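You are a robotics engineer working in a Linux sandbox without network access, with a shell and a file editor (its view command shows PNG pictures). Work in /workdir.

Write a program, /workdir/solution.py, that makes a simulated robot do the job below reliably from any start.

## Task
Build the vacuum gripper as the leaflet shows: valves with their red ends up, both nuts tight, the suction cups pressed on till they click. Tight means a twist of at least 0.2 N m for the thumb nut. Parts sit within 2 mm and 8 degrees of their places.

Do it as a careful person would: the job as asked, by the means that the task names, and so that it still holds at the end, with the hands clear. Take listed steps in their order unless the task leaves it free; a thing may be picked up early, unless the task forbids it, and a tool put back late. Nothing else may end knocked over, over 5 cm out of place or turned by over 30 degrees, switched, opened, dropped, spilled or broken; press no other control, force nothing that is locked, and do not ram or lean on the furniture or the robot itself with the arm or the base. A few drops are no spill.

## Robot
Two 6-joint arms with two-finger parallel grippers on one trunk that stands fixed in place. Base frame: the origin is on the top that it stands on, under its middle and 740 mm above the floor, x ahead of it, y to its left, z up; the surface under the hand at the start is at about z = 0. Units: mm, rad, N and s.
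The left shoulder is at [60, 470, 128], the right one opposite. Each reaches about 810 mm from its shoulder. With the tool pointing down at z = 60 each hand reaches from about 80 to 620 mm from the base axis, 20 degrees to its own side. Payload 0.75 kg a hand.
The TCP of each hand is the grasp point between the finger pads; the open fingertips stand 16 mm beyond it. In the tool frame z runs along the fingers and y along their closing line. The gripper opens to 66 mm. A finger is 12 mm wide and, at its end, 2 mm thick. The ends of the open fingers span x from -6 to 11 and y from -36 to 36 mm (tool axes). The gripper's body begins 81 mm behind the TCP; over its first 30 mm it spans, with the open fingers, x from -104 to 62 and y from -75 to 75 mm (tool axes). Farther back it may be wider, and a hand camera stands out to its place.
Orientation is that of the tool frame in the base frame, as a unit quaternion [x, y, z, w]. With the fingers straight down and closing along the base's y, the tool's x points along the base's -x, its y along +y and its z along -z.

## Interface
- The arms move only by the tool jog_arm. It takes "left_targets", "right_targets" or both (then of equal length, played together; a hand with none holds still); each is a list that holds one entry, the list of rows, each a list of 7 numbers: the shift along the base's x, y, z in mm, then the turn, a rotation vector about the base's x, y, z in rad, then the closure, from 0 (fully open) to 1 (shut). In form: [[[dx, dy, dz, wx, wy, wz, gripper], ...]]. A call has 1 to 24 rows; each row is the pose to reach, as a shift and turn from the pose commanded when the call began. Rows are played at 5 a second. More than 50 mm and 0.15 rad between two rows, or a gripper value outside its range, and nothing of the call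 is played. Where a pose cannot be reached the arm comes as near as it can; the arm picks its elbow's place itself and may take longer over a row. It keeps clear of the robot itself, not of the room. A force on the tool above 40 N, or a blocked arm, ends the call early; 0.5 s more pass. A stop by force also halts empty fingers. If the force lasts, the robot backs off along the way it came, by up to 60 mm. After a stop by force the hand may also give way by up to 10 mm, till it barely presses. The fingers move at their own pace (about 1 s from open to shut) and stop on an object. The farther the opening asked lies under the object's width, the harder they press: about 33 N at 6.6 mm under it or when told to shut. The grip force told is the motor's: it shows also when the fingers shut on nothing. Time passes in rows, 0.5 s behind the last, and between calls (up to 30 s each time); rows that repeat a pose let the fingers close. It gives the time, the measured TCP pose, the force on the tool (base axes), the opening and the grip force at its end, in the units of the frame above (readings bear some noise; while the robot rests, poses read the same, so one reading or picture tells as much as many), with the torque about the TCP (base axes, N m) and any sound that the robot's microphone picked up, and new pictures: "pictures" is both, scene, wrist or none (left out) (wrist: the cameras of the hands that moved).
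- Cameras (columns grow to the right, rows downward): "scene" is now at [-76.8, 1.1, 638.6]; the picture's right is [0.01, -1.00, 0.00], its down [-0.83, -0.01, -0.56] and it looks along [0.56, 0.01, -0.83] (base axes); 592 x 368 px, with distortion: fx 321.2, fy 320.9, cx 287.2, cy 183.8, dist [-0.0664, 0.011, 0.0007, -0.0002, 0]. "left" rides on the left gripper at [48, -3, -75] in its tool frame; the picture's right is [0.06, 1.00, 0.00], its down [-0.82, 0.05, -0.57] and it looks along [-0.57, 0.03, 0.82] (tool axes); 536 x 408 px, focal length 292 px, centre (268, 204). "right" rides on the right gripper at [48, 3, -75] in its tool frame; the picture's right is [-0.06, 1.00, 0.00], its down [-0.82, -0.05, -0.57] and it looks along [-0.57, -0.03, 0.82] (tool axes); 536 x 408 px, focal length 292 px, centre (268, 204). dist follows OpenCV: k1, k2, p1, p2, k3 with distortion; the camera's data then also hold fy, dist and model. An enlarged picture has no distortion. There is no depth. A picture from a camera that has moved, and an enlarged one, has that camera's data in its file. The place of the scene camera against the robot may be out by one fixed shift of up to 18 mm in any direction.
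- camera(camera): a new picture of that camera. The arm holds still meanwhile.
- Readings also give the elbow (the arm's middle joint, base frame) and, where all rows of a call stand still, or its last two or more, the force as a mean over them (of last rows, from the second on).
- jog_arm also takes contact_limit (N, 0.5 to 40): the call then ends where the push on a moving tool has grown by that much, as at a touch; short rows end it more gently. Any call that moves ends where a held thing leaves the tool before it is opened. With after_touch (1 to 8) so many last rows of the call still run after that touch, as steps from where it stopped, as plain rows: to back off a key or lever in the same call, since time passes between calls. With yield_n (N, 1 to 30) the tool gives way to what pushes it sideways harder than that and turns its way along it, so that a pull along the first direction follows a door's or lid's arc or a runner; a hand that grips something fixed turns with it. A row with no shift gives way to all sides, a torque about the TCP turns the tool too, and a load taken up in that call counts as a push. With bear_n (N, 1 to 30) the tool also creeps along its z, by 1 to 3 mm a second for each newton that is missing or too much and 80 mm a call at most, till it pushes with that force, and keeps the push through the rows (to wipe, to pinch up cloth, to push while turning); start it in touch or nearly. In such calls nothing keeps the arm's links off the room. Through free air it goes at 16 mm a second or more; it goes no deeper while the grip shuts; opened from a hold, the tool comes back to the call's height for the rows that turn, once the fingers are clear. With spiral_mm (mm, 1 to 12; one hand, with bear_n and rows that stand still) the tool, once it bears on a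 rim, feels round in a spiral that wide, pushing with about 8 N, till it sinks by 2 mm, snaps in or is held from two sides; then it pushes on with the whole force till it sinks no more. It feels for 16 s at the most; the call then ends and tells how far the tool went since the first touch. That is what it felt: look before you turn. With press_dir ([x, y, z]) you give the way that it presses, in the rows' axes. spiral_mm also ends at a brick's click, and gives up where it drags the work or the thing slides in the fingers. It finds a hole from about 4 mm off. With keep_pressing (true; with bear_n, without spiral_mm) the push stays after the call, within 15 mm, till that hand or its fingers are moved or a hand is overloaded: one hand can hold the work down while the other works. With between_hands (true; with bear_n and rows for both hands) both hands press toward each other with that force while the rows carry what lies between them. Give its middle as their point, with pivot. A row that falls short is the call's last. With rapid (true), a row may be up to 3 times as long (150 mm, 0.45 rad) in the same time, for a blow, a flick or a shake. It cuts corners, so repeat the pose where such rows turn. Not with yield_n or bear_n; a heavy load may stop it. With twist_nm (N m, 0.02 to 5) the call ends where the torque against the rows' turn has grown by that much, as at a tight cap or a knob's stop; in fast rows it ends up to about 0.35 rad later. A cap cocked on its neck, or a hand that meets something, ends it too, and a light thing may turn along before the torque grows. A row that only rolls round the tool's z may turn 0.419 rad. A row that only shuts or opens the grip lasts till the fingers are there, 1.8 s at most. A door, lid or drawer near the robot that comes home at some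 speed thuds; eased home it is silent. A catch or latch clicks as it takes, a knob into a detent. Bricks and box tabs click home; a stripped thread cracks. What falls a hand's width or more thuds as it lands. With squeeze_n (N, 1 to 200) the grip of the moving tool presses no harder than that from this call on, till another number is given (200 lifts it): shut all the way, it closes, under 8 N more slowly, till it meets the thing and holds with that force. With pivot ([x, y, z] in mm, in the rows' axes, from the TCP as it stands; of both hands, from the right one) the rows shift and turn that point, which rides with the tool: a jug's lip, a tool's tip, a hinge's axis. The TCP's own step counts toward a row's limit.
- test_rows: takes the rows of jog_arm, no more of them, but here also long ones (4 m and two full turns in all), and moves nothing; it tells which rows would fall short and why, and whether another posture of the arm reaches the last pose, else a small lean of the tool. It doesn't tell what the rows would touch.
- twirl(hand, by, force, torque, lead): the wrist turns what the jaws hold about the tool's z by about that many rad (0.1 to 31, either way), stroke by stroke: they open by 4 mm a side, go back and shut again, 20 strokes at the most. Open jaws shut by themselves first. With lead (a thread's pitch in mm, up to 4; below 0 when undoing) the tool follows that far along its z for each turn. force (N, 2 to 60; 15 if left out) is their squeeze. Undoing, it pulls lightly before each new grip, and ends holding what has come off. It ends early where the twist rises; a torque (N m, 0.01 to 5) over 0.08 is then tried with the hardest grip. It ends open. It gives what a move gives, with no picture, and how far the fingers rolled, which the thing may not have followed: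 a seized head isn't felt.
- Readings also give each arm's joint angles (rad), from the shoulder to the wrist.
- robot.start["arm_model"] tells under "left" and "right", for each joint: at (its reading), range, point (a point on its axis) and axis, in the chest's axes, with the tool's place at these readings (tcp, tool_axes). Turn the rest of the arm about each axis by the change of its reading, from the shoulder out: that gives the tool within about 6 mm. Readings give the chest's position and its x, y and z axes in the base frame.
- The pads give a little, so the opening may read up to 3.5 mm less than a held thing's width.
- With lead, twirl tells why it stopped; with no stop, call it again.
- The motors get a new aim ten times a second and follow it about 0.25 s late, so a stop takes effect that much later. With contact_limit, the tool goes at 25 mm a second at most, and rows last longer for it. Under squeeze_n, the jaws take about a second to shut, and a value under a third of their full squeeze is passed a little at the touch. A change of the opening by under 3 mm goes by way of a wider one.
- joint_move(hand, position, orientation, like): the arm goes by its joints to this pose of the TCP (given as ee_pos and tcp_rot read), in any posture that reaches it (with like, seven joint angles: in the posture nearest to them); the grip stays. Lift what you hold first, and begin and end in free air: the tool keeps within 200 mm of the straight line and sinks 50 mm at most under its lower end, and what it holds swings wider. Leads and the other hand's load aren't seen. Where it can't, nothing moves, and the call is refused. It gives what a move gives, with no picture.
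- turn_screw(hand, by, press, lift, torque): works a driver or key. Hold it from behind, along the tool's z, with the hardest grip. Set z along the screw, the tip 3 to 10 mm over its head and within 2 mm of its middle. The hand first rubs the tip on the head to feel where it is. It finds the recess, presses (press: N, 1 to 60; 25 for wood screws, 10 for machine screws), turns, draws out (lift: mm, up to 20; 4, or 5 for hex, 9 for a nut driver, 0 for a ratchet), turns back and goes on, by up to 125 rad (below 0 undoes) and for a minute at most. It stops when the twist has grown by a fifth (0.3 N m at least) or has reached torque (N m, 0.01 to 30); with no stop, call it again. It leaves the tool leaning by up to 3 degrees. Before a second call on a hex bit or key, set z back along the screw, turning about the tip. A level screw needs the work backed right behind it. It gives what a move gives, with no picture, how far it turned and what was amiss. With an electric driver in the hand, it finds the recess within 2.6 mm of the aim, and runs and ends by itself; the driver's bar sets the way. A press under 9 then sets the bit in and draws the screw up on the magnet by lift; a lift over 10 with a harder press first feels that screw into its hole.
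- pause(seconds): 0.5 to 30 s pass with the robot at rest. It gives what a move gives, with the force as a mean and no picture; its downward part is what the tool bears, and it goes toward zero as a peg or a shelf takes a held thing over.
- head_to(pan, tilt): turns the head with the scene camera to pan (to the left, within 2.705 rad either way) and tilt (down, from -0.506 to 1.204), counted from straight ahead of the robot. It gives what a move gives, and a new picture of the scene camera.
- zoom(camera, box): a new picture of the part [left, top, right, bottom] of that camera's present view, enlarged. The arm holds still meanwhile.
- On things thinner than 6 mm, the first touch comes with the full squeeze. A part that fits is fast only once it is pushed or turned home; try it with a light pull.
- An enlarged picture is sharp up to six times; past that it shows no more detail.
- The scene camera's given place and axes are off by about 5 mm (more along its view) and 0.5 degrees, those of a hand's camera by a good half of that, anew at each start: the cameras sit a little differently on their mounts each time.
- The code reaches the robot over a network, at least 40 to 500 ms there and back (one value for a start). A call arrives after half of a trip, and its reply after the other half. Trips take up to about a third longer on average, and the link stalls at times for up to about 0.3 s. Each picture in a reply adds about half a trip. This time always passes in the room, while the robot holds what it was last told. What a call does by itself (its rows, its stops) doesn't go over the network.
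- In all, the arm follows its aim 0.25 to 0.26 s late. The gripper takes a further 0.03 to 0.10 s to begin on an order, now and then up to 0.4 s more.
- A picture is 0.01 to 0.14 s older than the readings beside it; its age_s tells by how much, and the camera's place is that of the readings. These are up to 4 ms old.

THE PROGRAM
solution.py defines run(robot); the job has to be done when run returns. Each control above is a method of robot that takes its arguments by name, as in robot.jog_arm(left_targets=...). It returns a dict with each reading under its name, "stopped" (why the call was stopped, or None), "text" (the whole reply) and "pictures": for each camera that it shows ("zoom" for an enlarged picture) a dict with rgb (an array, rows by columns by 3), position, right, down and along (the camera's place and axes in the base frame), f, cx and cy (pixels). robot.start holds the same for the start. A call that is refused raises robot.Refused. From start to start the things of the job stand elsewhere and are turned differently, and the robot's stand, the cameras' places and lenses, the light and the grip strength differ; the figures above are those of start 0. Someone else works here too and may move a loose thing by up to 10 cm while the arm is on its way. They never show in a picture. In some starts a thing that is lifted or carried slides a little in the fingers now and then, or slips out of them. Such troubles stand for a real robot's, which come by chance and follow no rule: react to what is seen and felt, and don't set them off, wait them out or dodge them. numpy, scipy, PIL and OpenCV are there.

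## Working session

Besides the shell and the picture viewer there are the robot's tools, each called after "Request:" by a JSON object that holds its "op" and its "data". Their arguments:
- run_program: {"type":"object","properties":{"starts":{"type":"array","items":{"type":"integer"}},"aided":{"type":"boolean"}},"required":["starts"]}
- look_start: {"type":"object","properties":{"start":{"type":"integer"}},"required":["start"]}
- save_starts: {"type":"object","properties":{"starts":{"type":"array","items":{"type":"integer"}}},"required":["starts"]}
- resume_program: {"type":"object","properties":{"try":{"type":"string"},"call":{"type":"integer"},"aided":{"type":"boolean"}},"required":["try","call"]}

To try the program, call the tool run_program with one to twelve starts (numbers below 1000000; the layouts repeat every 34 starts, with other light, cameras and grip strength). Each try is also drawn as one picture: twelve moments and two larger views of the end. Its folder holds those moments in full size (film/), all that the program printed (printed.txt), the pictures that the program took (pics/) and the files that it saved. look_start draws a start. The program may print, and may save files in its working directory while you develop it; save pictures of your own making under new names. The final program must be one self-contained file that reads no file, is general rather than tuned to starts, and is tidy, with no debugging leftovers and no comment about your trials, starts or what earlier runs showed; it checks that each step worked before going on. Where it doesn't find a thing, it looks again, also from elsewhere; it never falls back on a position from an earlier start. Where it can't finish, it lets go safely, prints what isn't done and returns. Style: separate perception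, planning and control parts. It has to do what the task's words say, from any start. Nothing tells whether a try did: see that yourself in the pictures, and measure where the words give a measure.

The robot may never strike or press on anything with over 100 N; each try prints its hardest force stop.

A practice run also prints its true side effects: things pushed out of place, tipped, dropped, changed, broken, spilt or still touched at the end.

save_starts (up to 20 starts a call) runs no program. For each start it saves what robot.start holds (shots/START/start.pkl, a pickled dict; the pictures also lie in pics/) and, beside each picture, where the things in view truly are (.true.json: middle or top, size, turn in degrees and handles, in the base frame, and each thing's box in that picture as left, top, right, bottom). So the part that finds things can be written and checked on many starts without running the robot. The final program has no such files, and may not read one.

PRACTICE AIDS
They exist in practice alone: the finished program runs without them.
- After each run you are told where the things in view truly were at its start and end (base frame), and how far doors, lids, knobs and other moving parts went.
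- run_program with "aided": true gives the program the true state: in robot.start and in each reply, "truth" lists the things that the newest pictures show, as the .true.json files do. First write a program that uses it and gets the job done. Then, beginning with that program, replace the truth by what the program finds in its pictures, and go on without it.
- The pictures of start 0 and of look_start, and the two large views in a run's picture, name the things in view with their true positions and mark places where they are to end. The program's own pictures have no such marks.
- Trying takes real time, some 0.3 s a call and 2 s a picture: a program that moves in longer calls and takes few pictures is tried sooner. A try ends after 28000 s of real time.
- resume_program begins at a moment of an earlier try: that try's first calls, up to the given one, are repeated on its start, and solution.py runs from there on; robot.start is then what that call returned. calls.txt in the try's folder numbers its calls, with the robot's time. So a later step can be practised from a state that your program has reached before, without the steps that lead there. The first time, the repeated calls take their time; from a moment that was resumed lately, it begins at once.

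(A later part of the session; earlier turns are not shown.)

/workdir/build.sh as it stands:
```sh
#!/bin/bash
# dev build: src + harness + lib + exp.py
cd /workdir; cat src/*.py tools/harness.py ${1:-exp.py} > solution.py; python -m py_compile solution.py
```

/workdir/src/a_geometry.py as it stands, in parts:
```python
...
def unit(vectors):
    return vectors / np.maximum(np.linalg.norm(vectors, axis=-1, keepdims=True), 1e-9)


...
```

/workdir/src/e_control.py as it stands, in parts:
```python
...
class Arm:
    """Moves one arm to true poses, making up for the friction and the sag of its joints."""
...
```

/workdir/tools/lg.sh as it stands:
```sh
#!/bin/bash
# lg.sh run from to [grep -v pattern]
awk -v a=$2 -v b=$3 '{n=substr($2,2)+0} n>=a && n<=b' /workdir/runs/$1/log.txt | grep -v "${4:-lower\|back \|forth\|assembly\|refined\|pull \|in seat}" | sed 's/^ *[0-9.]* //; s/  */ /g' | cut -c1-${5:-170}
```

Request:
{"op": "run_program", "data": {"starts": [4,9,10,11,12,0,1,3,7,17,18,19], "aided": true}}

```text
start 4: the program ran to its end; ended at 807 s after 541 calls; force stops 1, the hardest at 43 N; side effects: none; picture: runs/027_start4/film.png
truly, at the start (base frame, mm): gripper housing middle [201.0, -1.0, 24.0], turned 177.0 degrees; check valve middle [372.0, -24.0, 11.0], turned 55.0 degrees; check valve middle [357.0, 114.0, 11.0], turned 91.0 degrees; check valve middle [458.0, 142.0, 11.0], turned 95.0 degrees; check valve middle [359.0, 244.0, 11.0], turned 136.0 degrees; check valve middle [479.0, 25.0, 11.0], turned 80.0 degrees; check valve middle [459.0, 259.0, 11.0], turned -36.0 degrees; filter cartridge middle [322.0, 157.0, 11.0], turned -31.0 degrees; ejector cartridge middle [483.0, 334.0, 11.0], turned 53.0 degrees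; fiber gasket middle [175.0, 244.0, 16.0], turned -91.0 degrees; cup plate middle [304.0, -305.0, 26.0], turned -91.0 degrees; thumb nut middle [490.0, -65.0, 10.0], turned 78.0 degrees; thumb nut middle [497.0, -215.0, 10.0], turned -27.0 degrees; large suction cup middle [484.0, -344.0, 18.0], turned 78.0 degrees; large suction cup middle [138.0, -263.0, 18.0], turned 62.0 degrees; large suction cup middle [416.0, -342.0, 18.0], turned -82.0 degrees
truly, at the end (base frame, mm): gripper housing middle [370.0, -147.0, 42.0], turned -93.0 degrees; fiber gasket middle [359.0, -147.0, 49.0], turned -93.0 degrees; cup plate middle [357.0, -146.0, 62.0], turned 87.0 degrees; thumb nut middle [362.0, -40.0, 59.0], turned -53.0 degrees; thumb nut middle [348.0, -249.0, 79.0], turned -113.0 degrees; large suction cup middle [484.0, -344.0, 18.0], turned 78.0 degrees; large suction cup middle [138.0, -263.0, 18.0], turned 62.0 degrees; large suction cup middle [416.0, -342.0, 18.0], turned -81.0 degrees; large suction cup middle [261.0, -182.0, 16.0], turned 87.0 degrees; small suction cup middle [479.0, -155.0, 16.0], turned 174.0 degrees; small suction cup middle [418.0, -127.0, 12.0], turned 70.0 degrees; plate rest middle [310.0, -333.0, 7.0], turned -87.0 degrees; gasket rest middle [175.0, 244.0, 7.0], turned -91.0 degrees
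Setback: test drop
Setback: the filter has slipped out of the left hand
Setback: test drop
Setback: the valve has slipped out of the left hand
Setback: the left arm was stopped: stopped in row 1 (left hand): the force on the tool passed its limit at 43 N (the readings are from after the stop); the commanded pose is now the measured one
Setback: test drop
Setback: the cup plate has slipped out of the right hand
Setback: row 1 steps farther than a row can; nothing moved
Setback: row 1 steps farther than a row can; nothing moved
Setback: row 2 steps farther than a row can; nothing moved
Setback: row 4 steps farther than a row can; nothing moved
Setback: the right arm was stopped: stopped in row 7 (right hand): the arm was blocked; the commanded pose is now the measured one
Setback: the right arm was stopped: stopped in row 7 (right hand): the arm was blocked; the commanded pose is now the measured one
Setback: the right arm was stopped: stopped in row 10 (right hand): the held thing left the tool; the commanded pose is now the measured one
Setback: the thumb nut has slipped out of the right hand
Setback: the thumb nut isn't where it was seen
Not done: thumb nut, large cup, large cup, large cup, large cup, small cup, small cup

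start 9: the program ran to its end; ended at 1000 s after 625 calls; force stops 0; side effects: none; picture: runs/027_start9/film.png
truly, at the start (base frame, mm): gripper housing middle [196.0, -84.0, 24.0], turned -5.0 degrees; check valve middle [185.0, 50.0, 11.0], turned -33.0 degrees; check valve middle [355.0, -82.0, 11.0], turned -7.0 degrees; check valve middle [360.0, 20.0, 11.0], turned 143.0 degrees; check valve middle [463.0, 339.0, 11.0], turned -166.0 degrees; check valve middle [279.0, 94.0, 11.0], turned 109.0 degrees; check valve middle [455.0, 91.0, 11.0], turned -18.0 degrees; filter cartridge middle [414.0, 138.0, 11.0], turned 79.0 degrees; ejector cartridge middle [429.0, -3.0, 11.0], turned 17.0 degrees; fiber gasket middle [278.0, 265.0, 16.0], turned -101.0 degrees; cup plate middle [317.0, -422.0, 26.0], turned -110.0 degrees; thumb nut middle [227.0, 58.0, 10.0], turned 13.0 degrees; thumb nut middle [363.0, -141.0, 10.0], turned -63.0 degrees; large suction cup middle [490.0, 33.0, 18.0], turned 16.0 degrees; large suction cup middle [425.0, -224.0, 18.0], turned -2.0 degrees; large suction cup middle [440.0, -158.0, 18.0], turned 117.0 degrees
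truly, at the end (base frame, mm): gripper housing middle [195.0, -84.0, 24.0], turned -5.0 degrees; fiber gasket middle [195.0, -94.0, 32.0], turned 175.0 degrees; cup plate middle [194.0, -94.0, 45.0], turned -5.0 degrees; thumb nut middle [90.0, -85.0, 49.0], turned 57.0 degrees; thumb nut middle [299.0, -104.0, 49.0], turned 120.0 degrees; large suction cup middle [129.0, -57.0, 60.0], turned -18.0 degrees; large suction cup middle [259.0, -132.0, 60.0], turned 22.0 degrees; large suction cup middle [124.0, -120.0, 60.0], turned 158.0 degrees; large suction cup middle [265.0, -69.0, 60.0], turned -6.0 degrees; small suction cup middle [197.0, -63.0, 58.0], turned 152.0 degrees; small suction cup middle [191.0, -126.0, 58.0], turned -136.0 degrees; plate rest middle [298.0, -338.0, 7.0], turned -77.0 degrees; gasket rest middle [278.0, 265.0, 7.0], turned -101.0 degrees
Setback: test drop
Setback: the ejector has slipped out of the left hand
Setback: test drop
Setback: the valve has slipped out of the left hand
Setback: test drop
Setback: the cup plate has slipped out of the right hand
The gripper is built.

start 10: the program ran to its end; ended at 1281 s after 652 calls; force stops 0; side effects: none; picture: runs/027_start10/film.png
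truly, at the start (base frame, mm): gripper housing middle [240.0, 69.0, 24.0], turned -99.0 degrees; check valve middle [432.0, 50.0, 11.0], turned -152.0 degrees; check valve middle [550.0, 371.0, 11.0], turned 148.0 degrees; check valve middle [438.0, 227.0, 11.0], turned 83.0 degrees; check valve middle [434.0, 90.0, 11.0], turned 116.0 degrees; check valve middle [519.0, 274.0, 11.0], turned 165.0 degrees; check valve middle [388.0, 233.0, 11.0], turned 44.0 degrees; filter cartridge middle [380.0, 503.0, 11.0], turned -158.0 degrees; ejector cartridge middle [429.0, 395.0, 11.0], turned 119.0 degrees; fiber gasket middle [270.0, 366.0, 16.0], turned -96.0 degrees; cup plate middle [167.0, -220.0, 20.0], turned 67.0 degrees; thumb nut middle [506.0, 190.0, 10.0], turned 90.0 degrees; thumb nut middle [365.0, -189.0, 10.0], turned 162.0 degrees; large suction cup middle [500.0, 17.0, 18.0], turned 11.0 degrees; large suction cup middle [575.0, -220.0, 18.0], turned 78.0 degrees; large suction cup middle [482.0, -96.0, 18.0], turned 112.0 degrees
truly, at the end (base frame, mm): gripper housing middle [239.0, 68.0, 24.0], turned -99.0 degrees; fiber gasket middle [230.0, 68.0, 32.0], turned -99.0 degrees; cup plate middle [229.0, 69.0, 45.0], turned 81.0 degrees; thumb nut middle [247.0, 173.0, 49.0], turned -127.0 degrees; thumb nut middle [212.0, -34.0, 49.0], turned -47.0 degrees; large suction cup middle [271.0, 131.0, 60.0], turned 1.0 degrees; large suction cup middle [186.0, 7.0, 60.0], turned 137.0 degrees; large suction cup middle [208.0, 141.0, 60.0], turned 154.0 degrees; large suction cup middle [249.0, -4.0, 60.0], turned 128.0 degrees; small suction cup middle [296.0, -2.0, 20.0], turned -127.0 degrees; small suction cup middle [197.0, 74.0, 58.0],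 turned -99.0 degrees; gasket rest middle [269.0, 366.0, 7.0], turned -96.0 degrees; plate rest middle [269.0, -244.0, 7.0], turned -94.0 degrees
Setback: test drop
Setback: the valve has slipped out of the left hand
Setback: test drop
Setback: the small cup has slipped out of the right hand
Setback: no hand can take the small cup where it is
Setback: no hand can take the small cup where it is
Setback: no hand can take the small cup where it is
Setback: no hand can take the small cup where it is
Setback: no hand can take the small cup where it is
Setback: no hand can take the small cup where it is
Not done: small cup

start 11: the program ran to its end; ended at 629 s after 274 calls; force stops 1, the hardest at 40 N; side effects: none; picture: runs/027_start11/film.png
truly, at the start (base frame, mm): gripper housing middle [165.0, 66.0, 24.0], turned 84.0 degrees; check valve middle [491.0, 314.0, 11.0], turned -118.0 degrees; check valve middle [335.0, 161.0, 11.0], turned -12.0 degrees; check valve middle [427.0, 191.0, 11.0], turned 89.0 degrees; check valve middle [298.0, 145.0, 11.0], turned 148.0 degrees; check valve middle [445.0, -37.0, 11.0], turned 22.0 degrees; check valve middle [396.0, 115.0, 11.0], turned -166.0 degrees; filter cartridge middle [450.0, 83.0, 11.0], turned 84.0 degrees; ejector cartridge middle [622.0, 307.0, 11.0], turned -158.0 degrees; fiber gasket middle [279.0, 359.0, 16.0], turned -83.0 degrees; cup plate middle [157.0, -256.0, 21.0], turned 9.0 degrees; thumb nut middle [380.0, -87.0, 10.0], turned 150.0 degrees; thumb nut middle [384.0, 376.0, 10.0], turned 94.0 degrees; large suction cup middle [370.0, -332.0, 18.0], turned -173.0 degrees; large suction cup middle [423.0, -174.0, 18.0], turned -153.0 degrees; large suction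 cup middle [397.0, -19.0, 18.0], turned 97.0 degrees
truly, at the end (base frame, mm): gripper housing middle [165.0, 66.0, 24.0], turned 84.0 degrees; check valve middle [491.0, 314.0, 11.0], turned -118.0 degrees; check valve middle [335.0, 161.0, 11.0], turned -12.0 degrees; check valve middle [427.0, 191.0, 11.0], turned 89.0 degrees; check valve middle [298.0, 145.0, 11.0], turned 148.0 degrees; check valve middle [445.0, -37.0, 11.0], turned 22.0 degrees; check valve middle [396.0, 115.0, 11.0], turned -166.0 degrees; filter cartridge middle [450.0, 83.0, 11.0], turned 84.0 degrees; ejector cartridge middle [374.0, 249.0, 9.0], turned -5.0 degrees; fiber gasket middle [278.0, 359.0, 16.0], turned -83.0 degrees; cup plate middle [157.0, -256.0, 21.0], turned 9.0 degrees; thumb nut middle [380.0, -87.0, 10.0], turned 150.0 degrees; thumb nut middle [384.0, 376.0, 10.0], turned 94.0 degrees; large suction cup middle [370.0, -332.0, 18.0], turned -173.0 degrees; large suction cup middle [423.0, -174.0, 18.0], turned -153.0 degrees; large suction cup middle [397.0, -19.0, 18.0], turned 97.0 degrees
Setback: the left arm was stopped: stopped in row 2 (left hand): the force on the tool passed its limit at 40 N (the readings are from after the stop); the commanded pose is now the measured one
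Setback: test drop
Setback: the ejector has slipped out of the left hand
Setback: the ejector isn't where it was seen
Setback: the ejector is nowhere to be seen
Setback: the ejector isn't where it was seen
Setback: the ejector is nowhere to be seen
Setback: the ejector isn't where it was seen
Setback: the ejector is nowhere to be seen
Not done: ejector, filter, valve, valve, valve, valve, valve, valve, gasket, cup plate, thumb nut, thumb nut, large cup, large cup, large cup, large cup, small cup, small cup

start 12: the program ran to its end; ended at 481 s after 265 calls; force stops 0; side effects: none; picture: runs/027_start12/film.png
truly, at the start (base frame, mm): gripper housing middle [254.0, -42.0, 24.0], turned 15.0 degrees; check valve middle [451.0, 190.0, 11.0], turned 179.0 degrees; check valve middle [549.0, 286.0, 11.0], turned -105.0 degrees; check valve middle [392.0, 163.0, 11.0], turned 44.0 degrees; check valve middle [460.0, 96.0, 11.0], turned -67.0 degrees; check valve middle [435.0, 293.0, 11.0], turned -131.0 degrees; check valve middle [476.0, 236.0, 11.0], turned -50.0 degrees; filter cartridge middle [434.0, 241.0, 11.0], turned 109.0 degrees; ejector cartridge middle [307.0, 413.0, 11.0], turned 91.0 degrees; fiber gasket middle [282.0, 225.0, 16.0], turned -90.0 degrees; cup plate middle [163.0, -289.0, 21.0], turned 150.0 degrees; thumb nut middle [174.0, 113.0, 10.0], turned 160.0 degrees; thumb nut middle [489.0, -223.0, 10.0], turned -129.0 degrees; large suction cup middle [495.0, -137.0, 18.0], turned -81.0 degrees; large suction cup middle [401.0, -232.0, 18.0], turned 107.0 degrees; large suction cup middle [385.0, -457.0, 18.0], turned -146.0 degrees
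truly, at the end (base frame, mm): gripper housing middle [254.0, -43.0, 24.0], turned 15.0 degrees; check valve middle [184.0, -39.0, 17.0], turned 150.0 degrees; check valve middle [265.0, -83.0, 17.0], turned -165.0 degrees; check valve middle [249.0, -21.0, 17.0], turned 14.0 degrees; check valve middle [328.0, -63.0, 21.0], turned -23.0 degrees; check valve middle [200.0, -100.0, 17.0], turned 170.0 degrees; check valve middle [314.0, -4.0, 17.0], turned -110.0 degrees; filter cartridge middle [221.0, -62.0, 17.0], turned 79.0 degrees; ejector cartridge middle [293.0, -42.0, 17.0], turned 15.0 degrees; fiber gasket middle [282.0, 225.0, 16.0], turned -90.0 degrees; cup plate middle [163.0, -289.0, 21.0], turned 150.0 degrees; thumb nut middle [174.0, 113.0, 10.0], turned 160.0 degrees; thumb nut middle [489.0, -223.0, 10.0], turned -129.0 degrees; large suction cup middle [495.0, -137.0, 18.0], turned -81.0 degrees; large suction cup middle [401.0, -232.0, 18.0], turned 107.0 degrees; large suction cup middle [385.0, -457.0, 18.0], turned -146.0 degrees
Setback: the valve isn't in its place
Setback: no hand can take the valve where it is
Setback: no hand can take the valve where it is
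Setback: no hand can take the valve where it is
Setback: no hand can take the valve where it is
Setback: no hand can take the valve where it is
Setback: no hand can take the valve where it is
Setback: no hand can take the valve where it is
Setback: no hand can take the valve where it is
Not done: valve, gasket, cup plate, thumb nut, thumb nut, large cup, large cup, large cup, large cup, small cup, small cup

start 0: the program ran to its end; ended at 916 s after 584 calls; force stops 0; side effects: none; picture: runs/027_start0/film.png
truly, at the start (base frame, mm): gripper housing middle [301.0, 29.0, 24.0], turned -83.0 degrees; check valve middle [500.0, 249.0, 11.0], turned -127.0 degrees; check valve middle [421.0, 37.0, 11.0], turned 100.0 degrees; check valve middle [504.0, 71.0, 11.0], turned -6.0 degrees; check valve middle [72.0, 143.0, 11.0], turned -35.0 degrees; check valve middle [544.0, 243.0, 11.0], turned -18.0 degrees; check valve middle [408.0, 312.0, 11.0], turned 34.0 degrees; filter cartridge middle [480.0, 382.0, 11.0], turned 17.0 degrees; ejector cartridge middle [473.0, 144.0, 11.0], turned -20.0 degrees; fiber gasket middle [272.0, 309.0, 16.0], turned -90.0 degrees; cup plate middle [187.0, -286.0, 24.0], turned 83.0 degrees; thumb nut middle [154.0, 101.0, 10.0], turned -130.0 degrees; thumb nut middle [424.0, 229.0, 10.0], turned -137.0 degrees; large suction cup middle [454.0, -105.0, 18.0], turned -79.0 degrees; large suction cup middle [498.0, 21.0, 18.0], turned -4.0 degrees; large suction cup middle [493.0, -351.0, 18.0], turned -65.0 degrees
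truly, at the end (base frame, mm): gripper housing middle [300.0, 28.0, 24.0], turned -83.0 degrees; fiber gasket middle [291.0, 27.0, 32.0], turned -83.0 degrees; cup plate middle [290.0, 26.0, 45.0], turned -83.0 degrees; thumb nut middle [303.0, -77.0, 49.0], turned 25.0 degrees; thumb nut middle [277.0, 131.0, 49.0], turned -37.0 degrees; large suction cup middle [250.0, 90.0, 60.0], turned -35.0 degrees; large suction cup middle [314.0, 98.0, 60.0], turned -13.0 degrees; large suction cup middle [330.0, -37.0, 60.0], turned -28.0 degrees; large suction cup middle [266.0, -45.0, 60.0], turned 83.0 degrees; small suction cup middle [322.0, 30.0, 58.0], turned -47.0 degrees; small suction cup middle [258.0, 23.0, 58.0], turned 99.0 degrees; gasket rest middle [272.0, 309.0, 7.0], turned -90.0 degrees; plate rest middle [241.0, -230.0, 7.0], turned -88.0 degrees
Setback: test drop
Setback: the gasket has slipped out of the left hand
Setback: test drop
Setback: the large cup has slipped out of the right hand
Setback: test drop
Setback: the small cup has slipped out of the right hand
The gripper is built.

start 1: the program ran to its end; ended at 1033 s after 627 calls; force stops 0; side effects: none; picture: runs/027_start1/film.png
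truly, at the start (base frame, mm): gripper housing middle [290.0, -40.0, 24.0], turned -90.0 degrees; check valve middle [139.0, 215.0, 11.0], turned -73.0 degrees; check valve middle [493.0, 141.0, 11.0], turned 61.0 degrees; check valve middle [457.0, 253.0, 11.0], turned -97.0 degrees; check valve middle [441.0, 121.0, 11.0], turned -138.0 degrees; check valve middle [513.0, -124.0, 11.0], turned 161.0 degrees; check valve middle [406.0, 90.0, 11.0], turned 14.0 degrees; filter cartridge middle [430.0, 321.0, 11.0], turned -108.0 degrees; ejector cartridge middle [412.0, 212.0, 11.0], turned 55.0 degrees; fiber gasket middle [291.0, 255.0, 16.0], turned -94.0 degrees; cup plate middle [344.0, -346.0, 26.0], turned -96.0 degrees; thumb nut middle [456.0, -36.0, 10.0], turned -131.0 degrees; thumb nut middle [130.0, -45.0, 10.0], turned -171.0 degrees; large suction cup middle [400.0, 33.0, 18.0], turned 171.0 degrees; large suction cup middle [140.0, -262.0, 18.0], turned 141.0 degrees; large suction cup middle [429.0, -164.0, 18.0], turned 86.0 degrees
truly, at the end (base frame, mm): gripper housing middle [290.0, -42.0, 24.0], turned -90.0 degrees; fiber gasket middle [281.0, -42.0, 32.0], turned -90.0 degrees; cup plate middle [279.0, -42.0, 45.0], turned -90.0 degrees; thumb nut middle [279.0, -147.0, 49.0], turned 46.0 degrees; thumb nut middle [280.0, 63.0, 49.0], turned -3.0 degrees; large suction cup middle [312.0, 26.0, 60.0], turned 156.0 degrees; large suction cup middle [247.0, -110.0, 60.0], turned 142.0 degrees; large suction cup middle [248.0, 26.0, 60.0], turned 158.0 degrees; large suction cup middle [311.0, -110.0, 60.0], turned -63.0 degrees; small suction cup middle [247.0, -42.0, 58.0], turned -71.0 degrees; small suction cup middle [311.0,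 -42.0, 58.0], turned 159.0 degrees; plate rest middle [317.0, -369.0, 7.0], turned -78.0 degrees; gasket rest middle [291.0, 255.0, 7.0], turned -94.0 degrees
Setback: test drop
Setback: the cup plate has slipped out of the right hand
Setback: test drop
Setback: the thumb nut has slipped out of the right hand
Setback: test drop
Setback: the large cup has slipped out of the left hand
The gripper is built.

start 3: the program ran to its end; ended at 981 s after 649 calls; force stops 0; side effects: none; picture: runs/027_start3/film.png
truly, at the start (base frame, mm): gripper housing middle [290.0, 60.0, 24.0], turned -90.0 degrees; check valve middle [487.0, 44.0, 11.0], turned 173.0 degrees; check valve middle [519.0, 416.0, 11.0], turned 14.0 degrees; check valve middle [464.0, 224.0, 11.0], turned 86.0 degrees; check valve middle [439.0, 46.0, 11.0], turned -104.0 degrees; check valve middle [474.0, 320.0, 11.0], turned 32.0 degrees; check valve middle [402.0, 197.0, 11.0], turned 97.0 degrees; filter cartridge middle [385.0, 264.0, 11.0], turned 58.0 degrees; ejector cartridge middle [376.0, 333.0, 11.0], turned -139.0 degrees; fiber gasket middle [218.0, 345.0, 16.0], turned -74.0 degrees; cup plate middle [179.0, -252.0, 26.0], turned -114.0 degrees; thumb nut middle [546.0, 356.0, 10.0], turned 128.0 degrees; thumb nut middle [407.0, 124.0, 10.0], turned 125.0 degrees; large suction cup middle [144.0, 109.0, 18.0], turned 31.0 degrees; large suction cup middle [425.0, -262.0, 18.0], turned 81.0 degrees; large suction cup middle [406.0, -116.0, 18.0], turned -177.0 degrees
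truly, at the end (base frame, mm): gripper housing middle [290.0, 58.0, 24.0], turned -90.0 degrees; fiber gasket middle [281.0, 58.0, 32.0], turned -90.0 degrees; cup plate middle [281.0, 57.0, 45.0], turned -90.0 degrees; thumb nut middle [280.0, -47.0, 49.0], turned -128.0 degrees; thumb nut middle [281.0, 163.0, 49.0], turned -103.0 degrees; large suction cup middle [313.0, 125.0, 60.0], turned 76.0 degrees; large suction cup middle [312.0, -11.0, 60.0], turned 110.0 degrees; large suction cup middle [248.0, -11.0, 60.0], turned -177.0 degrees; large suction cup middle [249.0, 125.0, 60.0], turned 118.0 degrees; small suction cup middle [249.0, 57.0, 58.0], turned -115.0 degrees; small suction cup middle [313.0, 57.0, 58.0], turned 83.0 degrees; gasket rest middle [218.0, 345.0, 7.0], turned -74.0 degrees; plate rest middle [217.0, -249.0, 7.0], turned -90.0 degrees
Setback: test drop
Setback: the ejector has slipped out of the left hand
Setback: test drop
Setback: the valve has slipped out of the left hand
Setback: test drop
Setback: the cup plate has slipped out of the right hand
Setback: test drop
Setback: the small cup has slipped out of the right hand
Setback: the right arm was stopped: stopped in row 15 (right hand): the held thing left the tool; the commanded pose is now the measured one
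Setback: the small cup has slipped out of the right hand
The gripper is built.

start 7: the program ran to its end; ended at 914 s after 554 calls; force stops 3, the hardest at 46 N; side effects: none; picture: runs/027_start7/film.png
truly, at the start (base frame, mm): gripper housing middle [263.0, -39.0, 24.0], turned -108.0 degrees; check valve middle [408.0, 229.0, 11.0], turned 21.0 degrees; check valve middle [449.0, 100.0, 11.0], turned 92.0 degrees; check valve middle [401.0, 35.0, 11.0], turned 21.0 degrees; check valve middle [434.0, 165.0, 11.0], turned -124.0 degrees; check valve middle [442.0, 35.0, 11.0], turned -125.0 degrees; check valve middle [480.0, 214.0, 11.0], turned -129.0 degrees; filter cartridge middle [581.0, 298.0, 11.0], turned -121.0 degrees; ejector cartridge middle [429.0, 348.0, 11.0], turned -150.0 degrees; fiber gasket middle [285.0, 245.0, 16.0], turned -90.0 degrees; cup plate middle [299.0, -417.0, 26.0], turned 123.0 degrees; thumb nut middle [124.0, 107.0, 10.0], turned -117.0 degrees; thumb nut middle [482.0, -22.0, 10.0], turned 177.0 degrees; large suction cup middle [470.0, -167.0, 18.0], turned 0.0 degrees; large suction cup middle [482.0, -290.0, 18.0], turned 179.0 degrees; large suction cup middle [482.0, -85.0, 18.0], turned 46.0 degrees
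truly, at the end (base frame, mm): gripper housing middle [263.0, -40.0, 24.0], turned -108.0 degrees; fiber gasket middle [254.0, -37.0, 32.0], turned -108.0 degrees; cup plate middle [254.0, -38.0, 45.0], turned -108.0 degrees; thumb nut middle [286.0, 63.0, 49.0], turned 39.0 degrees; thumb nut middle [82.0, -300.0, 14.0], turned 107.0 degrees; large suction cup middle [470.0, -167.0, 18.0], turned 0.0 degrees; large suction cup middle [481.0, -299.0, 16.0], turned 86.0 degrees; large suction cup middle [482.0, -85.0, 18.0], turned 46.0 degrees; large suction cup middle [608.0, -337.0, 18.0], turned 84.0 degrees; small suction cup middle [525.0, -410.0, 16.0], turned 136.0 degrees; small suction cup middle [461.0, -360.0, 16.0], turned 52.0 degrees; plate rest middle [298.0, -322.0, 7.0], turned -85.0 degrees; gasket rest middle [285.0, 245.0, 7.0], turned -90.0 degrees
Setback: test drop
Setback: the gasket has slipped out of the left hand
Setback: test drop
Setback: the cup plate has slipped out of the right hand
Setback: test drop
Setback: the thumb nut has slipped out of the right hand
Setback: the fingers don't get hold of the thumb nut
Setback: the right arm was stopped: stopped in row 1 (right hand): the force on the tool passed its limit at 44 N (the readings are from after the stop); the commanded pose is now the measured one
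Setback: the right arm was stopped: stopped in row 1 (right hand): the force on the tool passed its limit at 41 N (the readings are from after the stop); the commanded pose is now the measured one
Setback: the fingers don't get hold of the thumb nut
Setback: the fingers don't get hold of the thumb nut
Setback: the fingers don't get hold of the thumb nut
Setback: the fingers don't get hold of the thumb nut
Not done: thumb nut, large cup, large cup, large cup, large cup, small cup, small cup

start 17: the program ran to its end; ended at 1860 s after 850 calls; force stops 0; side effects: none; picture: runs/027_start17/film.png
truly, at the start (base frame, mm): gripper housing middle [234.0, 71.0, 24.0], turned -7.0 degrees; check valve middle [421.0, -181.0, 11.0], turned 103.0 degrees; check valve middle [492.0, 257.0, 11.0], turned -98.0 degrees; check valve middle [120.0, 270.0, 11.0], turned 150.0 degrees; check valve middle [69.0, 173.0, 11.0], turned 62.0 degrees; check valve middle [475.0, 70.0, 11.0], turned 67.0 degrees; check valve middle [515.0, -111.0, 11.0], turned 97.0 degrees; filter cartridge middle [543.0, 282.0, 11.0], turned -173.0 degrees; ejector cartridge middle [397.0, 67.0, 11.0], turned 11.0 degrees; fiber gasket middle [373.0, 328.0, 16.0], turned -96.0 degrees; cup plate middle [77.0, -246.0, 21.0], turned 139.0 degrees; thumb nut middle [288.0, -109.0, 10.0], turned 105.0 degrees; thumb nut middle [435.0, -3.0, 10.0], turned 36.0 degrees; large suction cup middle [586.0, -248.0, 18.0], turned 79.0 degrees; large suction cup middle [285.0, -279.0, 18.0], turned 127.0 degrees; large suction cup middle [601.0, -355.0, 18.0], turned 89.0 degrees
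truly, at the end (base frame, mm): gripper housing middle [234.0, 72.0, 24.0], turned -7.0 degrees; fiber gasket middle [233.0, 63.0, 32.0], turned 173.0 degrees; cup plate middle [233.0, 63.0, 45.0], turned 173.0 degrees; thumb nut middle [129.0, 76.0, 49.0], turned -139.0 degrees; thumb nut middle [337.0, 49.0, 49.0], turned -161.0 degrees; large suction cup middle [170.0, 103.0, 60.0], turned 158.0 degrees; large suction cup middle [305.0, 86.0, 60.0], turned 139.0 degrees; large suction cup middle [162.0, 40.0, 60.0], turned 157.0 degrees; large suction cup middle [386.0, -107.0, 18.0], turned 25.0 degrees; small suction cup middle [350.0, -140.0, 12.0], turned -73.0 degrees; small suction cup middle [444.0, -402.0, 16.0], turned -97.0 degrees; gasket rest middle [373.0, 328.0, 7.0], turned -96.0 degrees; plate rest middle [158.0, -259.0, 7.0], turned -111.0 degrees
Setback: test drop
Setback: the filter has slipped out of the left hand
Setback: the valve isn't where it was seen
Setback: test drop
Setback: the gasket has slipped out of the left hand
Setback: test drop
Setback: the cup plate has slipped out of the right hand
Setback: test drop
Setback: the thumb nut has slipped out of the left hand
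Setback: test drop
Setback: the large cup has slipped out of the right hand
Setback: the large cup isn't where it was seen
Setback: the large cup isn't where it was seen
Setback: the large cup isn't where it was seen
Setback: the large cup isn't where it was seen
Setback: the large cup isn't where it was seen
Setback: the large cup isn't where it was seen
Setback: the large cup isn't where it was seen
Setback: the large cup isn't where it was seen
Setback: the large cup isn't where it was seen
Setback: the large cup isn't where it was seen
Setback: the large cup isn't where it was seen
Not done: large cup, small cup, small cup

start 18: the program ran to its end; ended at 206 s after 95 calls; force stops 0; side effects: none; picture: runs/027_start18/film.png
truly, at the start (base frame, mm): gripper housing middle [178.0, -9.0, 24.0], turned -107.0 degrees; check valve middle [372.0, -37.0, 11.0], turned 141.0 degrees; check valve middle [496.0, -91.0, 11.0], turned -53.0 degrees; check valve middle [454.0, 379.0, 11.0], turned 78.0 degrees; check valve middle [392.0, 389.0, 11.0], turned 149.0 degrees; check valve middle [349.0, 114.0, 11.0], turned -89.0 degrees; check valve middle [340.0, 286.0, 11.0], turned -24.0 degrees; filter cartridge middle [463.0, 306.0, 11.0], turned 5.0 degrees; ejector cartridge middle [339.0, 38.0, 11.0], turned 62.0 degrees; fiber gasket middle [211.0, 300.0, 16.0], turned -93.0 degrees; cup plate middle [268.0, -320.0, 26.0], turned -84.0 degrees; thumb nut middle [490.0, 88.0, 10.0], turned -62.0 degrees; thumb nut middle [412.0, 190.0, 10.0], turned 11.0 degrees; large suction cup middle [444.0, -325.0, 18.0], turned -3.0 degrees; large suction cup middle [461.0, -228.0, 18.0], turned -158.0 degrees; large suction cup middle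 [415.0, -394.0, 18.0], turned -52.0 degrees
truly, at the end (base frame, mm): gripper housing middle [178.0, -9.0, 24.0], turned -107.0 degrees; check valve middle [372.0, -37.0, 11.0], turned 141.0 degrees; check valve middle [496.0, -91.0, 11.0], turned -53.0 degrees; check valve middle [454.0, 379.0, 11.0], turned 78.0 degrees; check valve middle [392.0, 389.0, 11.0], turned 149.0 degrees; check valve middle [349.0, 114.0, 11.0], turned -89.0 degrees; check valve middle [340.0, 286.0, 11.0], turned -24.0 degrees; filter cartridge middle [463.0, 306.0, 11.0], turned 5.0 degrees; ejector cartridge middle [219.0, -27.0, 41.0], turned 70.0 degrees; fiber gasket middle [211.0, 300.0, 16.0], turned -93.0 degrees; cup plate middle [268.0, -320.0, 26.0], turned -84.0 degrees; thumb nut middle [490.0, 88.0, 10.0], turned -62.0 degrees; thumb nut middle [412.0, 190.0, 10.0], turned 11.0 degrees; large suction cup middle [444.0, -325.0, 18.0], turned -3.0 degrees; large suction cup middle [461.0, -228.0, 18.0], turned -158.0 degrees; large suction cup middle [415.0, -394.0, 18.0], turned -52.0 degrees
Setback: test drop
Setback: the ejector has slipped out of the left hand
Setback: no hand can take the ejector where it is
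Setback: no hand can take the ejector where it is
Setback: no hand can take the ejector where it is
Setback: no hand can take the ejector where it is
Setback: no hand can take the ejector where it is
Setback: no hand can take the ejector where it is
Setback: no hand can take the ejector where it is
Not done: ejector, filter, valve, valve, valve, valve, valve, valve, gasket, cup plate, thumb nut, thumb nut, large cup, large cup, large cup, large cup, small cup, small cup

start 19: the program ran to its end; ended at 998 s after 635 calls; force stops 0; side effects: none; picture: runs/027_start19/film.png
truly, at the start (base frame, mm): gripper housing middle [315.0, 71.0, 24.0], turned -93.0 degrees; check valve middle [427.0, 247.0, 11.0], turned -59.0 degrees; check valve middle [167.0, 200.0, 11.0], turned 76.0 degrees; check valve middle [483.0, 175.0, 11.0], turned -119.0 degrees; check valve middle [488.0, 315.0, 11.0], turned 11.0 degrees; check valve middle [385.0, 242.0, 11.0], turned 48.0 degrees; check valve middle [481.0, 77.0, 11.0], turned -90.0 degrees; filter cartridge middle [205.0, 154.0, 11.0], turned 121.0 degrees; ejector cartridge middle [536.0, 345.0, 11.0], turned -113.0 degrees; fiber gasket middle [285.0, 345.0, 16.0], turned -90.0 degrees; cup plate middle [172.0, -253.0, 20.0], turned -30.0 degrees; thumb nut middle [388.0, 334.0, 10.0], turned -22.0 degrees; thumb nut middle [439.0, 139.0, 10.0], turned 18.0 degrees; large suction cup middle [493.0, -93.0, 18.0], turned -55.0 degrees; large suction cup middle [388.0, -184.0, 18.0], turned 58.0 degrees; large suction cup middle [458.0, -350.0, 18.0], turned -53.0 degrees
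truly, at the end (base frame, mm): gripper housing middle [314.0, 72.0, 24.0], turned -93.0 degrees; fiber gasket middle [304.0, 73.0, 32.0], turned -93.0 degrees; cup plate middle [304.0, 73.0, 45.0], turned -93.0 degrees; thumb nut middle [298.0, -32.0, 49.0], turned 64.0 degrees; thumb nut middle [311.0, 177.0, 49.0], turned 74.0 degrees; large suction cup middle [276.0, 143.0, 60.0], turned -112.0 degrees; large suction cup middle [268.0, 7.0, 60.0], turned 55.0 degrees; large suction cup middle [332.0, 3.0, 60.0], turned -13.0 degrees; large suction cup middle [340.0, 139.0, 60.0], turned 131.0 degrees; small suction cup middle [336.0, 71.0, 58.0], turned 139.0 degrees; small suction cup middle [272.0, 75.0, 58.0], turned 145.0 degrees; gasket rest middle [285.0, 345.0, 7.0], turned -90.0 degrees; plate rest middle [247.0, -257.0, 7.0], turned -93.0 degrees
Setback: test drop
Setback: the valve has slipped out of the left hand
Setback: no hand can take the valve where it is
Setback: no hand can take the valve where it is
Setback: test drop
Setback: the thumb nut has slipped out of the left hand
Setback: test drop
Setback: the large cup has slipped out of the right hand
The gripper is built.
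```

```bash
cd /workdir; grep -n "" runs/027_start4/log.txt | grep -n "nut set" | head; awk '{n=substr($2,2)+0} n>=425 && n<=520' runs/027_start4/log.txt | grep -v "   pull \|assembly\|refined\|stand" | sed 's/^ *[0-9.]* //; s/  */ /g' | cut -c1-150 | head -90
```

```text
243:243: 608.0 #420    nut set [1.03 0.19 6.03] [1.6, -0.9, 12.6] -2.4 2.4
279:279: 724.4 #484    nut set [0.26 0.16 7.74] [0.4, -1.4, 6.2] 0.4 2.2
291:291: 744.0 #500    nut set [ 0.46 -0.22  8.3 ] [0.3, -0.9, 12.4] 0.6 2.2
301:301: 759.1 #511    nut set [ 0.02 -0.36  8.43] [-0.1, -3.9, 7.9] 0.6 2.4
311:311: 775.0 #523    nut set [-0.07 -0.24  9.02] [0.7, 0.5, 10.2] 0.6 2.4
#426 back [ 0.13 -0.71 1.02] lean 0.2
#428 forth [ 2.29 0.09 -0.08] lean 0.2 turned 4.8 twist 0.02 [2.0, -3.0, -0.1] 26.2
#430 back [-0.18 0.61 -0.3 ] lean 0.5
#432 forth [0.75 0.76 0.16] lean 0.3 turned 9.6 twist 0.06 [0.0, 0.2, -1.1] 26.2
#434 back [ 0.6 -1.11 1.49] lean 0.2
#436 forth [ 3.13 -2.21 0.68] lean 0.7 turned 14.4 twist 0.08 [3.5, -7.4, 5.9] 26.2
#438 back [ 0.22 -1.44 0.55] lean 0.1
#440 forth [-0.28 -0.41 0.12] lean 0.2 turned 19.2 twist 0.03 [-0.6, 1.6, 2.0] 26.2
#442 back [-0.47 0.18 -0.77] lean 0.2
#444 forth [-1.81 1.37 -1.04] lean 0.6 turned 23.9 twist 0.03 [-2.8, 6.8, 0.9] 26.2
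#446 back [-0.05 -1.02 1.03] lean 0.1
#448 forth [ 1.8 -0.18 0.16] lean 0.2 turned 28.7 twist 0.01 [1.9, -2.8, 1.3] 26.2
#450 back [ 0.96 0.84 -1.28] lean 0.3
#452 [jog_arm] stopped in row 12 (left hand): the torque grew by the amount asked; the commanded pose is now the measured one stopped in row 12 (left 
#452 forth [-0.45 -0.13 -1.72] lean 0.4 turned 33.1 twist -0.14 [-2.3, 1.3, 0.4] 26.2
#462 tighten [0. 0.23 0.12 0.24 0.27 0.34 0.36] 0.03
#466 in seat [ 0.53 -0.2 -0.18 -0.03 0.02 0.01] 100 103
#466 seated True ('thumb nut', [3.8, -1.3, 0.0], 0)
#466 FETCH thumb nut right tilt 0 27 7.0 upright [ 496. -209. 10.] seat [105. 0.]
#471 seen [-0.63 -1.69 0.39 -0. 0. 0. ] upright 0.99
#476 gripped 26.2 [-0.17 -0.05 -0.03]
#476 DELIVER thumb nut seat [92. 14. 39.] lean 0 tool 0 1
#479 held thumb nut [ 0.42 -0.05 -0.4 ] [0. 0.02 0. ] 59 60
#482 lower [-0.35 0.13 9.95] [0.1, 3.4, 0.8] 26.2 0
#483 lower [0.32 0.16 7.69] [-0.9, -2.2, 4.7] 26.2 0
#484 lower [0.26 0.16 7.74] [0.4, -1.4, 6.2] 26.2 1
#484 nut set [0.26 0.16 7.74] [0.4, -1.4, 6.2] 0.4 2.2
#484 SETBACK row 1 steps farther than a row can; nothing moved []
#489 survey lar98 lar97 lar92 lar90 sma79 sma75 2 4
#489 DELIVER thumb nut seat [94. 12. 39.] lean 0 tool 0 2
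#491 held thumb nut [ 0.05 -0.01 0.23] [ 0. -0.12 0. ] 59 60
#497 lower [ 1.75 -0.52 12.81] [-0.4, -3.8, 0.2] 26.2 0
#498 lower [0.85 0.09 9.84] [-0.3, -6.1, -0.8] 26.2 0
#499 lower [ 0.71 -0.28 8.4 ] [1.1, 2.5, 8.4] 25.9 0
#500 lower [ 0.46 -0.22 8.3 ] [0.3, -0.9, 12.4] 25.9 1
#500 nut set [ 0.46 -0.22 8.3 ] [0.3, -0.9, 12.4] 0.6 2.2
#500 SETBACK row 1 steps farther than a row can; nothing moved []
#505 survey lar98 lar97 lar91 lar90 sma79 sma75 2 4
#505 DELIVER thumb nut seat [94. 6. 39.] lean 0 tool 0 3
#507 held thumb nut [-0.19 -0.01 0.5 ] [ 0. -0.02 -0. ] 58 58
#510 lower [ 0.02 -0.36 8.43] [-0.7, -2.5, 4.5] 25.9 0
#511 lower [ 0.02 -0.36 8.43] [-0.1, -3.9, 7.9] 25.9 1
#511 nut set [ 0.02 -0.36 8.43] [-0.1, -3.9, 7.9] 0.6 2.4
#511 SETBACK row 2 steps farther than a row can; nothing moved []
#516 survey lar98 lar97 lar92 lar90 sma79 sma76 2 4
#516 DELIVER thumb nut seat [94. 2. 39.] lean 0 tool 0 4
#518 held thumb nut [-0.04 -0.01 2.21] [-0. 0.57 0. ] 59 59
```

```bash
cd /workdir && awk '{n=substr($2,2)+0} n>=518 && n<=541' runs/027_start4/log.txt | grep -v "   pull \|refined\|stand" | sed 's/^ *[0-9.]* //; s/  */ /g' | cut -c1-170 | head -40; grep -n "jog_arm" runs/027_start4/calls.txt | sed -n '1,2p' | cut -c1-200; grep -h "nut set" runs/027_start*/log.txt runs/026_start*/log.txt | awk '{print $(NF-1),$NF}' | sort | uniq -c | sort -rn | head -30
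```

```text
#518 held thumb nut [-0.04 -0.01 2.21] [-0. 0.57 0. ] 59 59
#518 assembly [-1.02 0.03 -0.05] -0.09 116 124
#522 lower [-0.07 -0.24 9.02] [1.4, 1.1, 6.1] 25.2 0
#523 lower [-0.07 -0.24 9.02] [0.7, 0.5, 10.2] 25.2 1
#523 nut set [-0.07 -0.24 9.02] [0.7, 0.5, 10.2] 0.6 2.4
#523 SETBACK row 4 steps farther than a row can; nothing moved []
#524 [jog_arm] stopped in row 7 (right hand): the arm was blocked; the commanded pose is now the measured one stopped in row 7 (right hand): the arm was blocked; the comm
#524 SETBACK the right arm was stopped: stopped in row 7 (right hand): the arm was blocked; the commanded pose is now the measured one []
#525 [jog_arm] stopped in row 7 (right hand): the arm was blocked; the commanded pose is now the measured one stopped in row 7 (right hand): the arm was blocked; the comm
#525 SETBACK the right arm was stopped: stopped in row 7 (right hand): the arm was blocked; the commanded pose is now the measured one []
#526 [jog_arm] stopped in row 10 (right hand): the held thing left the tool; the commanded pose is now the measured one stopped in row 10 (right hand): the held thing lef
#526 SETBACK the right arm was stopped: stopped in row 10 (right hand): the held thing left the tool; the commanded pose is now the measured one []
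#526 LOST thumb nut [ 320.86 -254.6 176.17]
#532 survey lar97 lar91 lar90 lar86 sma74 thu95 2 4
#534 FETCH thumb nut right tilt 47 27 7.0 lying [ 361. -240. 52.] seat [105. 0.]
#536 SETBACK the thumb nut isn't where it was seen []
#537 END ['thumb nut', 'large cup', 'large cup', 'large cup', 'large cup', 'small cup', 'small cup'] cpu 69.27
2:2 4.3 s jog_arm
3:3 7.7 s jog_arm
     28 -2.4 2.4
      2 0.6 2.4
      2 -0.4 2.4
      1 0.6 2.2
      1 0.4 2.2
      1 -2.4 1.6
      1 -1.8 2.4
```

```bash
cd /workdir && cat > exp.py <<'E'


def run(robot):
    arm = Arm(robot, "right")
    def ok(shift, tilt, n, per=0.39):
        z = arm.command[:3, 2]
        axis = unit(z + tilt * arm.command[:3, 0])
        rows = [[*map(float, np.r_[np.array(shift) * k, axis * per * k]), 0.0] for k in range(1, n + 1)]
        back = [[*map(float, -np.r_[np.array(shift) * k, axis * per * k]), 0.0] for k in range(1, n + 1)]
        try:
            robot.jog_arm(right_targets=[rows])
        except robot.Refused as e:
            return str(e)[:6]
        try:
            robot.jog_arm(right_targets=[back])
        except robot.Refused as e:
            robot.jog_arm(right_targets=[[[*map(float, -np.r_[np.array(shift) * k, axis * per * k] / 4), 0.0] for k in range(1, 4 * n + 1)]])
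            return "ok/back refused"
        return "ok"
    for s in (1, 1.5, 1.9, 2.1, 3, 5, 10):
        print("shift z", s, ok((0, 0, -s), 0, 3, -0.39), "x", ok((s, 0, 0), 0, 3, -0.39))
    for t in (0.01, 0.02, 0.03, 0.05, 0.08, 0.12, 0.2):
        print("tilt", t, ok((0, 0, 0), t, 5, -0.39))
E
./build.sh
```

```text
(no output)
```

Request:
{"op": "run_program", "data": {"starts": [0], "aided": true}}

```text
start 0: the program ran to its end; ended at 40 s after 34 calls; force stops 0; side effects: none; picture: runs/028_start0/film.png
truly, at the start (base frame, mm): gripper housing middle [301.0, 29.0, 24.0], turned -83.0 degrees; check valve middle [500.0, 249.0, 11.0], turned -127.0 degrees; check valve middle [421.0, 37.0, 11.0], turned 100.0 degrees; check valve middle [504.0, 71.0, 11.0], turned -6.0 degrees; check valve middle [72.0, 143.0, 11.0], turned -35.0 degrees; check valve middle [544.0, 243.0, 11.0], turned -18.0 degrees; check valve middle [408.0, 312.0, 11.0], turned 34.0 degrees; filter cartridge middle [480.0, 382.0, 11.0], turned 17.0 degrees; ejector cartridge middle [473.0, 144.0, 11.0], turned -20.0 degrees; fiber gasket middle [272.0, 309.0, 16.0], turned -90.0 degrees; cup plate middle [187.0, -286.0, 24.0], turned 83.0 degrees; thumb nut middle [154.0, 101.0, 10.0], turned -130.0 degrees; thumb nut middle [424.0, 229.0, 10.0], turned -137.0 degrees; large suction cup middle [454.0, -105.0, 18.0], turned -79.0 degrees; large suction cup middle [498.0, 21.0, 18.0], turned -4.0 degrees; large suction cup middle [493.0, -351.0, 18.0], turned -65.0 degrees
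truly, at the end (base frame, mm): gripper housing middle [301.0, 29.0, 24.0], turned -83.0 degrees; check valve middle [500.0, 249.0, 11.0], turned -127.0 degrees; check valve middle [421.0, 37.0, 11.0], turned 100.0 degrees; check valve middle [504.0, 71.0, 11.0], turned -6.0 degrees; check valve middle [72.0, 143.0, 11.0], turned -35.0 degrees; check valve middle [544.0, 243.0, 11.0], turned -18.0 degrees; check valve middle [408.0, 312.0, 11.0], turned 34.0 degrees; filter cartridge middle [480.0, 382.0, 11.0], turned 17.0 degrees; ejector cartridge middle [473.0, 144.0, 11.0], turned -20.0 degrees; fiber gasket middle [272.0, 309.0, 16.0], turned -90.0 degrees; cup plate middle [187.0, -286.0, 24.0], turned 83.0 degrees; thumb nut middle [154.0, 101.0, 10.0], turned -130.0 degrees; thumb nut middle [424.0, 229.0, 10.0], turned -137.0 degrees; large suction cup middle [454.0, -105.0, 18.0], turned -79.0 degrees; large suction cup middle [498.0, 21.0, 18.0], turned -4.0 degrees; large suction cup middle [493.0, -351.0, 18.0], turned -65.0 degrees
shift z 1 ok x ok
shift z 1.5 ok x ok
shift z 1.9 ok x ok
shift z 2.1 row 1  x row 1 
shift z 3 row 1  x row 1 
shift z 5 row 1  x row 1 
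shift z 10 row 1  x row 1 
tilt 0.01 ok
tilt 0.02 ok
tilt 0.03 ok
tilt 0.05 ok
tilt 0.08 ok
tilt 0.12 ok
tilt 0.2 ok
```

```bash
cd /workdir; for s in 11; do tools/lg.sh 027_start$s 30 125 "lower\|back \|forth\|assembly\|pull \|in seat\|stand" 200| head -40; done; echo; tools/lg.sh 027_start12 205 235 "back \|forth\|pull \|stand" 200 | head -40
```

```text
#33 scene [ 0.15 -0.12 -0.61 -0.06 0.52 -0.12] 735 790
#33 survey gas98 cup96 lar94 lar92 lar91 lar90 sma92 sma67 thu85 thu68 fil95 val82 val79 val79 val76 val76 val76 1 4
#61 FETCH ejector left tilt 24 18 7.0 upright [629. 301. 11.] seat [38. 0.]
#63 refined [ 1.69 -0.91 0.96] 88 193
#63 seen [ 2.63 -9.26 0. 0. 0. 0. ] upright 0.46
#63 FETCH ejector left tilt 32 18 7.0 upright [632. 291. 11.] seat [38. 0.]
#65 refined [-0.33 2.14 0.83] 124 147
#65 seen [-2.48 10.6 0.83 0.1 0.04 6.31] upright 0.84
#65 FETCH ejector left tilt 24 18 7.0 upright [629. 302. 12.] seat [38. 0.]
#67 refined [-0.12 0.48 -0.69] 65 169
#67 seen [ 3.28 -11.35 15.17 -84.42 -30.19 -2.61] lying 0.38
#67 FETCH ejector left tilt 47 18 7.0 lying [629. 301. 16.] seat [38. 0.]
#69 refined [-0.34 0.27 -0.39] 46 178
#69 refined [ 1.81 -0.34 0.74] 55 195
#69 seen [ -1.3 1.84 -16. 85.86 25.43 -2.34] upright 0.28
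#69 FETCH ejector left tilt 32 18 7.0 upright [631. 293. 11.] seat [38. 0.]
#71 refined [-0.41 2.09 0.91] 128 137
#71 seen [-1.94 9.06 0.91 0.09 0.03 6.48] upright 0.93
#71 FETCH ejector left tilt 24 18 7.0 upright [629. 302. 12.] seat [38. 0.]
#73 refined [ 1.47 -1.29 1.32] 71 193
#73 seen [ 2.28 -8.79 -0.91 -0.09 -0.03 -6.48] upright 0.37
#73 FETCH ejector left tilt 32 18 7.0 upright [632. 293. 11.] seat [38. 0.]
#75 refined [-0.31 2.46 1.1 ] 140 150
#75 seen [-2.43 8.61 1.1 0.1 0.04 6.36] upright 0.93
#75 FETCH ejector left tilt 24 18 7.0 upright [629. 301. 12.] seat [38. 0.]
#77 refined [-2.3 7.59 1.52] 177 193
#77 seen [ 0.03 -0.1 0.42 0. -0.04 0.05] upright 0.92
#87 [jog_arm] stopped in row 2 (left hand): the force on the tool passed its limit at 40 N (the readings are from after the stop); the commanded pose is now the measured one stopped in row 2 (left han
#87 SETBACK the left arm was stopped: stopped in row 2 (left hand): the force on the tool passed its limit at 40 N (the readings are from after the stop); the commanded pose is now the measured one []
#92 survey gas98 cup96 lar94 lar91 lar91 lar90 sma92 sma67 thu84 thu69 fil95 val81 val79 val77 val76 val76 val76 1 4
#94 FETCH ejector left tilt 16 18 7.0 upright [630. 300. 11.] seat [38. 0.]
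#97 refined [-1.63 2.12 0.37] 193 193
#97 seen [-1.63 2.12 0.37 -0.02 -0. -8.25] upright 1.0
#100 gripped 16.8 [-0.77 -0.57 0.06]
#100 DELIVER ejector seat [183. 100. 6.] lean 0 tool 16 1
#102 [jog_arm] None heard: thud
#104 DROPPED ejector [490. 217. 180.] 9 27
#104 SETBACK test drop [('ejector cartridge', [374.0, 249.0, 9.0], 90)]
#104 LOST ejector [398.07 174.03 205.27]
#110 survey gas99 cup96 lar94 lar91 lar90 lar90 sma92 sma67 eje55 thu85 thu67 fil96 val81 val79 val79 val78 val77 val76 1 4

#207 lower [-1.03 0.01 10.71] [0.8, -1.6, 1.4] 13.7 0
#208 lower [-0.5 -0.13 7.65] [-0.2, -2.0, 1.1] 13.7 0
#209 lower [-0.16 -0.22 3.27] [-0.2, -1.0, 1.5] 13.7 0
#210 lower [-0.23 0.4 1.39] [-0.3, 1.1, 7.0] 13.7 1
#211 lower [-0.02 -0. 1.38] [-2.2, 8.1, 8.1] 13.7 2
#212 lower [ 0.04 -0.41 1.35] [-2.2, 5.7, 12.9] 13.7 3
#215 in seat [ 0.44 -0.58 -0.36 -0.01 -0.04 0.01] 49 65
#215 seated True ('check val', [1.7, -0.5, 0.0], 0)
#215 SETBACK no hand can take the valve where it is [('check valve', [328.0, -63.0, 21.0], 53)]
#220 survey gas98 cup99 lar93 lar93 lar91 lar90 sma78 sma75 thu86 thu80 val(lying)69 1 4
#222 refined [ 0.19 1.57 -3.69] 69 87
#222 SETBACK no hand can take the valve where it is [('check valve', [328.0, -63.0, 21.0], 53)]
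#227 survey gas98 cup99 lar93 lar93 lar91 lar90 sma78 sma75 thu86 thu78 val(lying)69 1 4
#229 refined [ 0.12 1.44 -3.65] 68 87
#229 SETBACK no hand can take the valve where it is [('check valve', [328.0, -63.0, 21.0], 53)]
#234 survey gas98 cup98 lar93 lar93 lar91 lar90 sma78 sma75 thu85 thu77 val(lying)69 1 4
```

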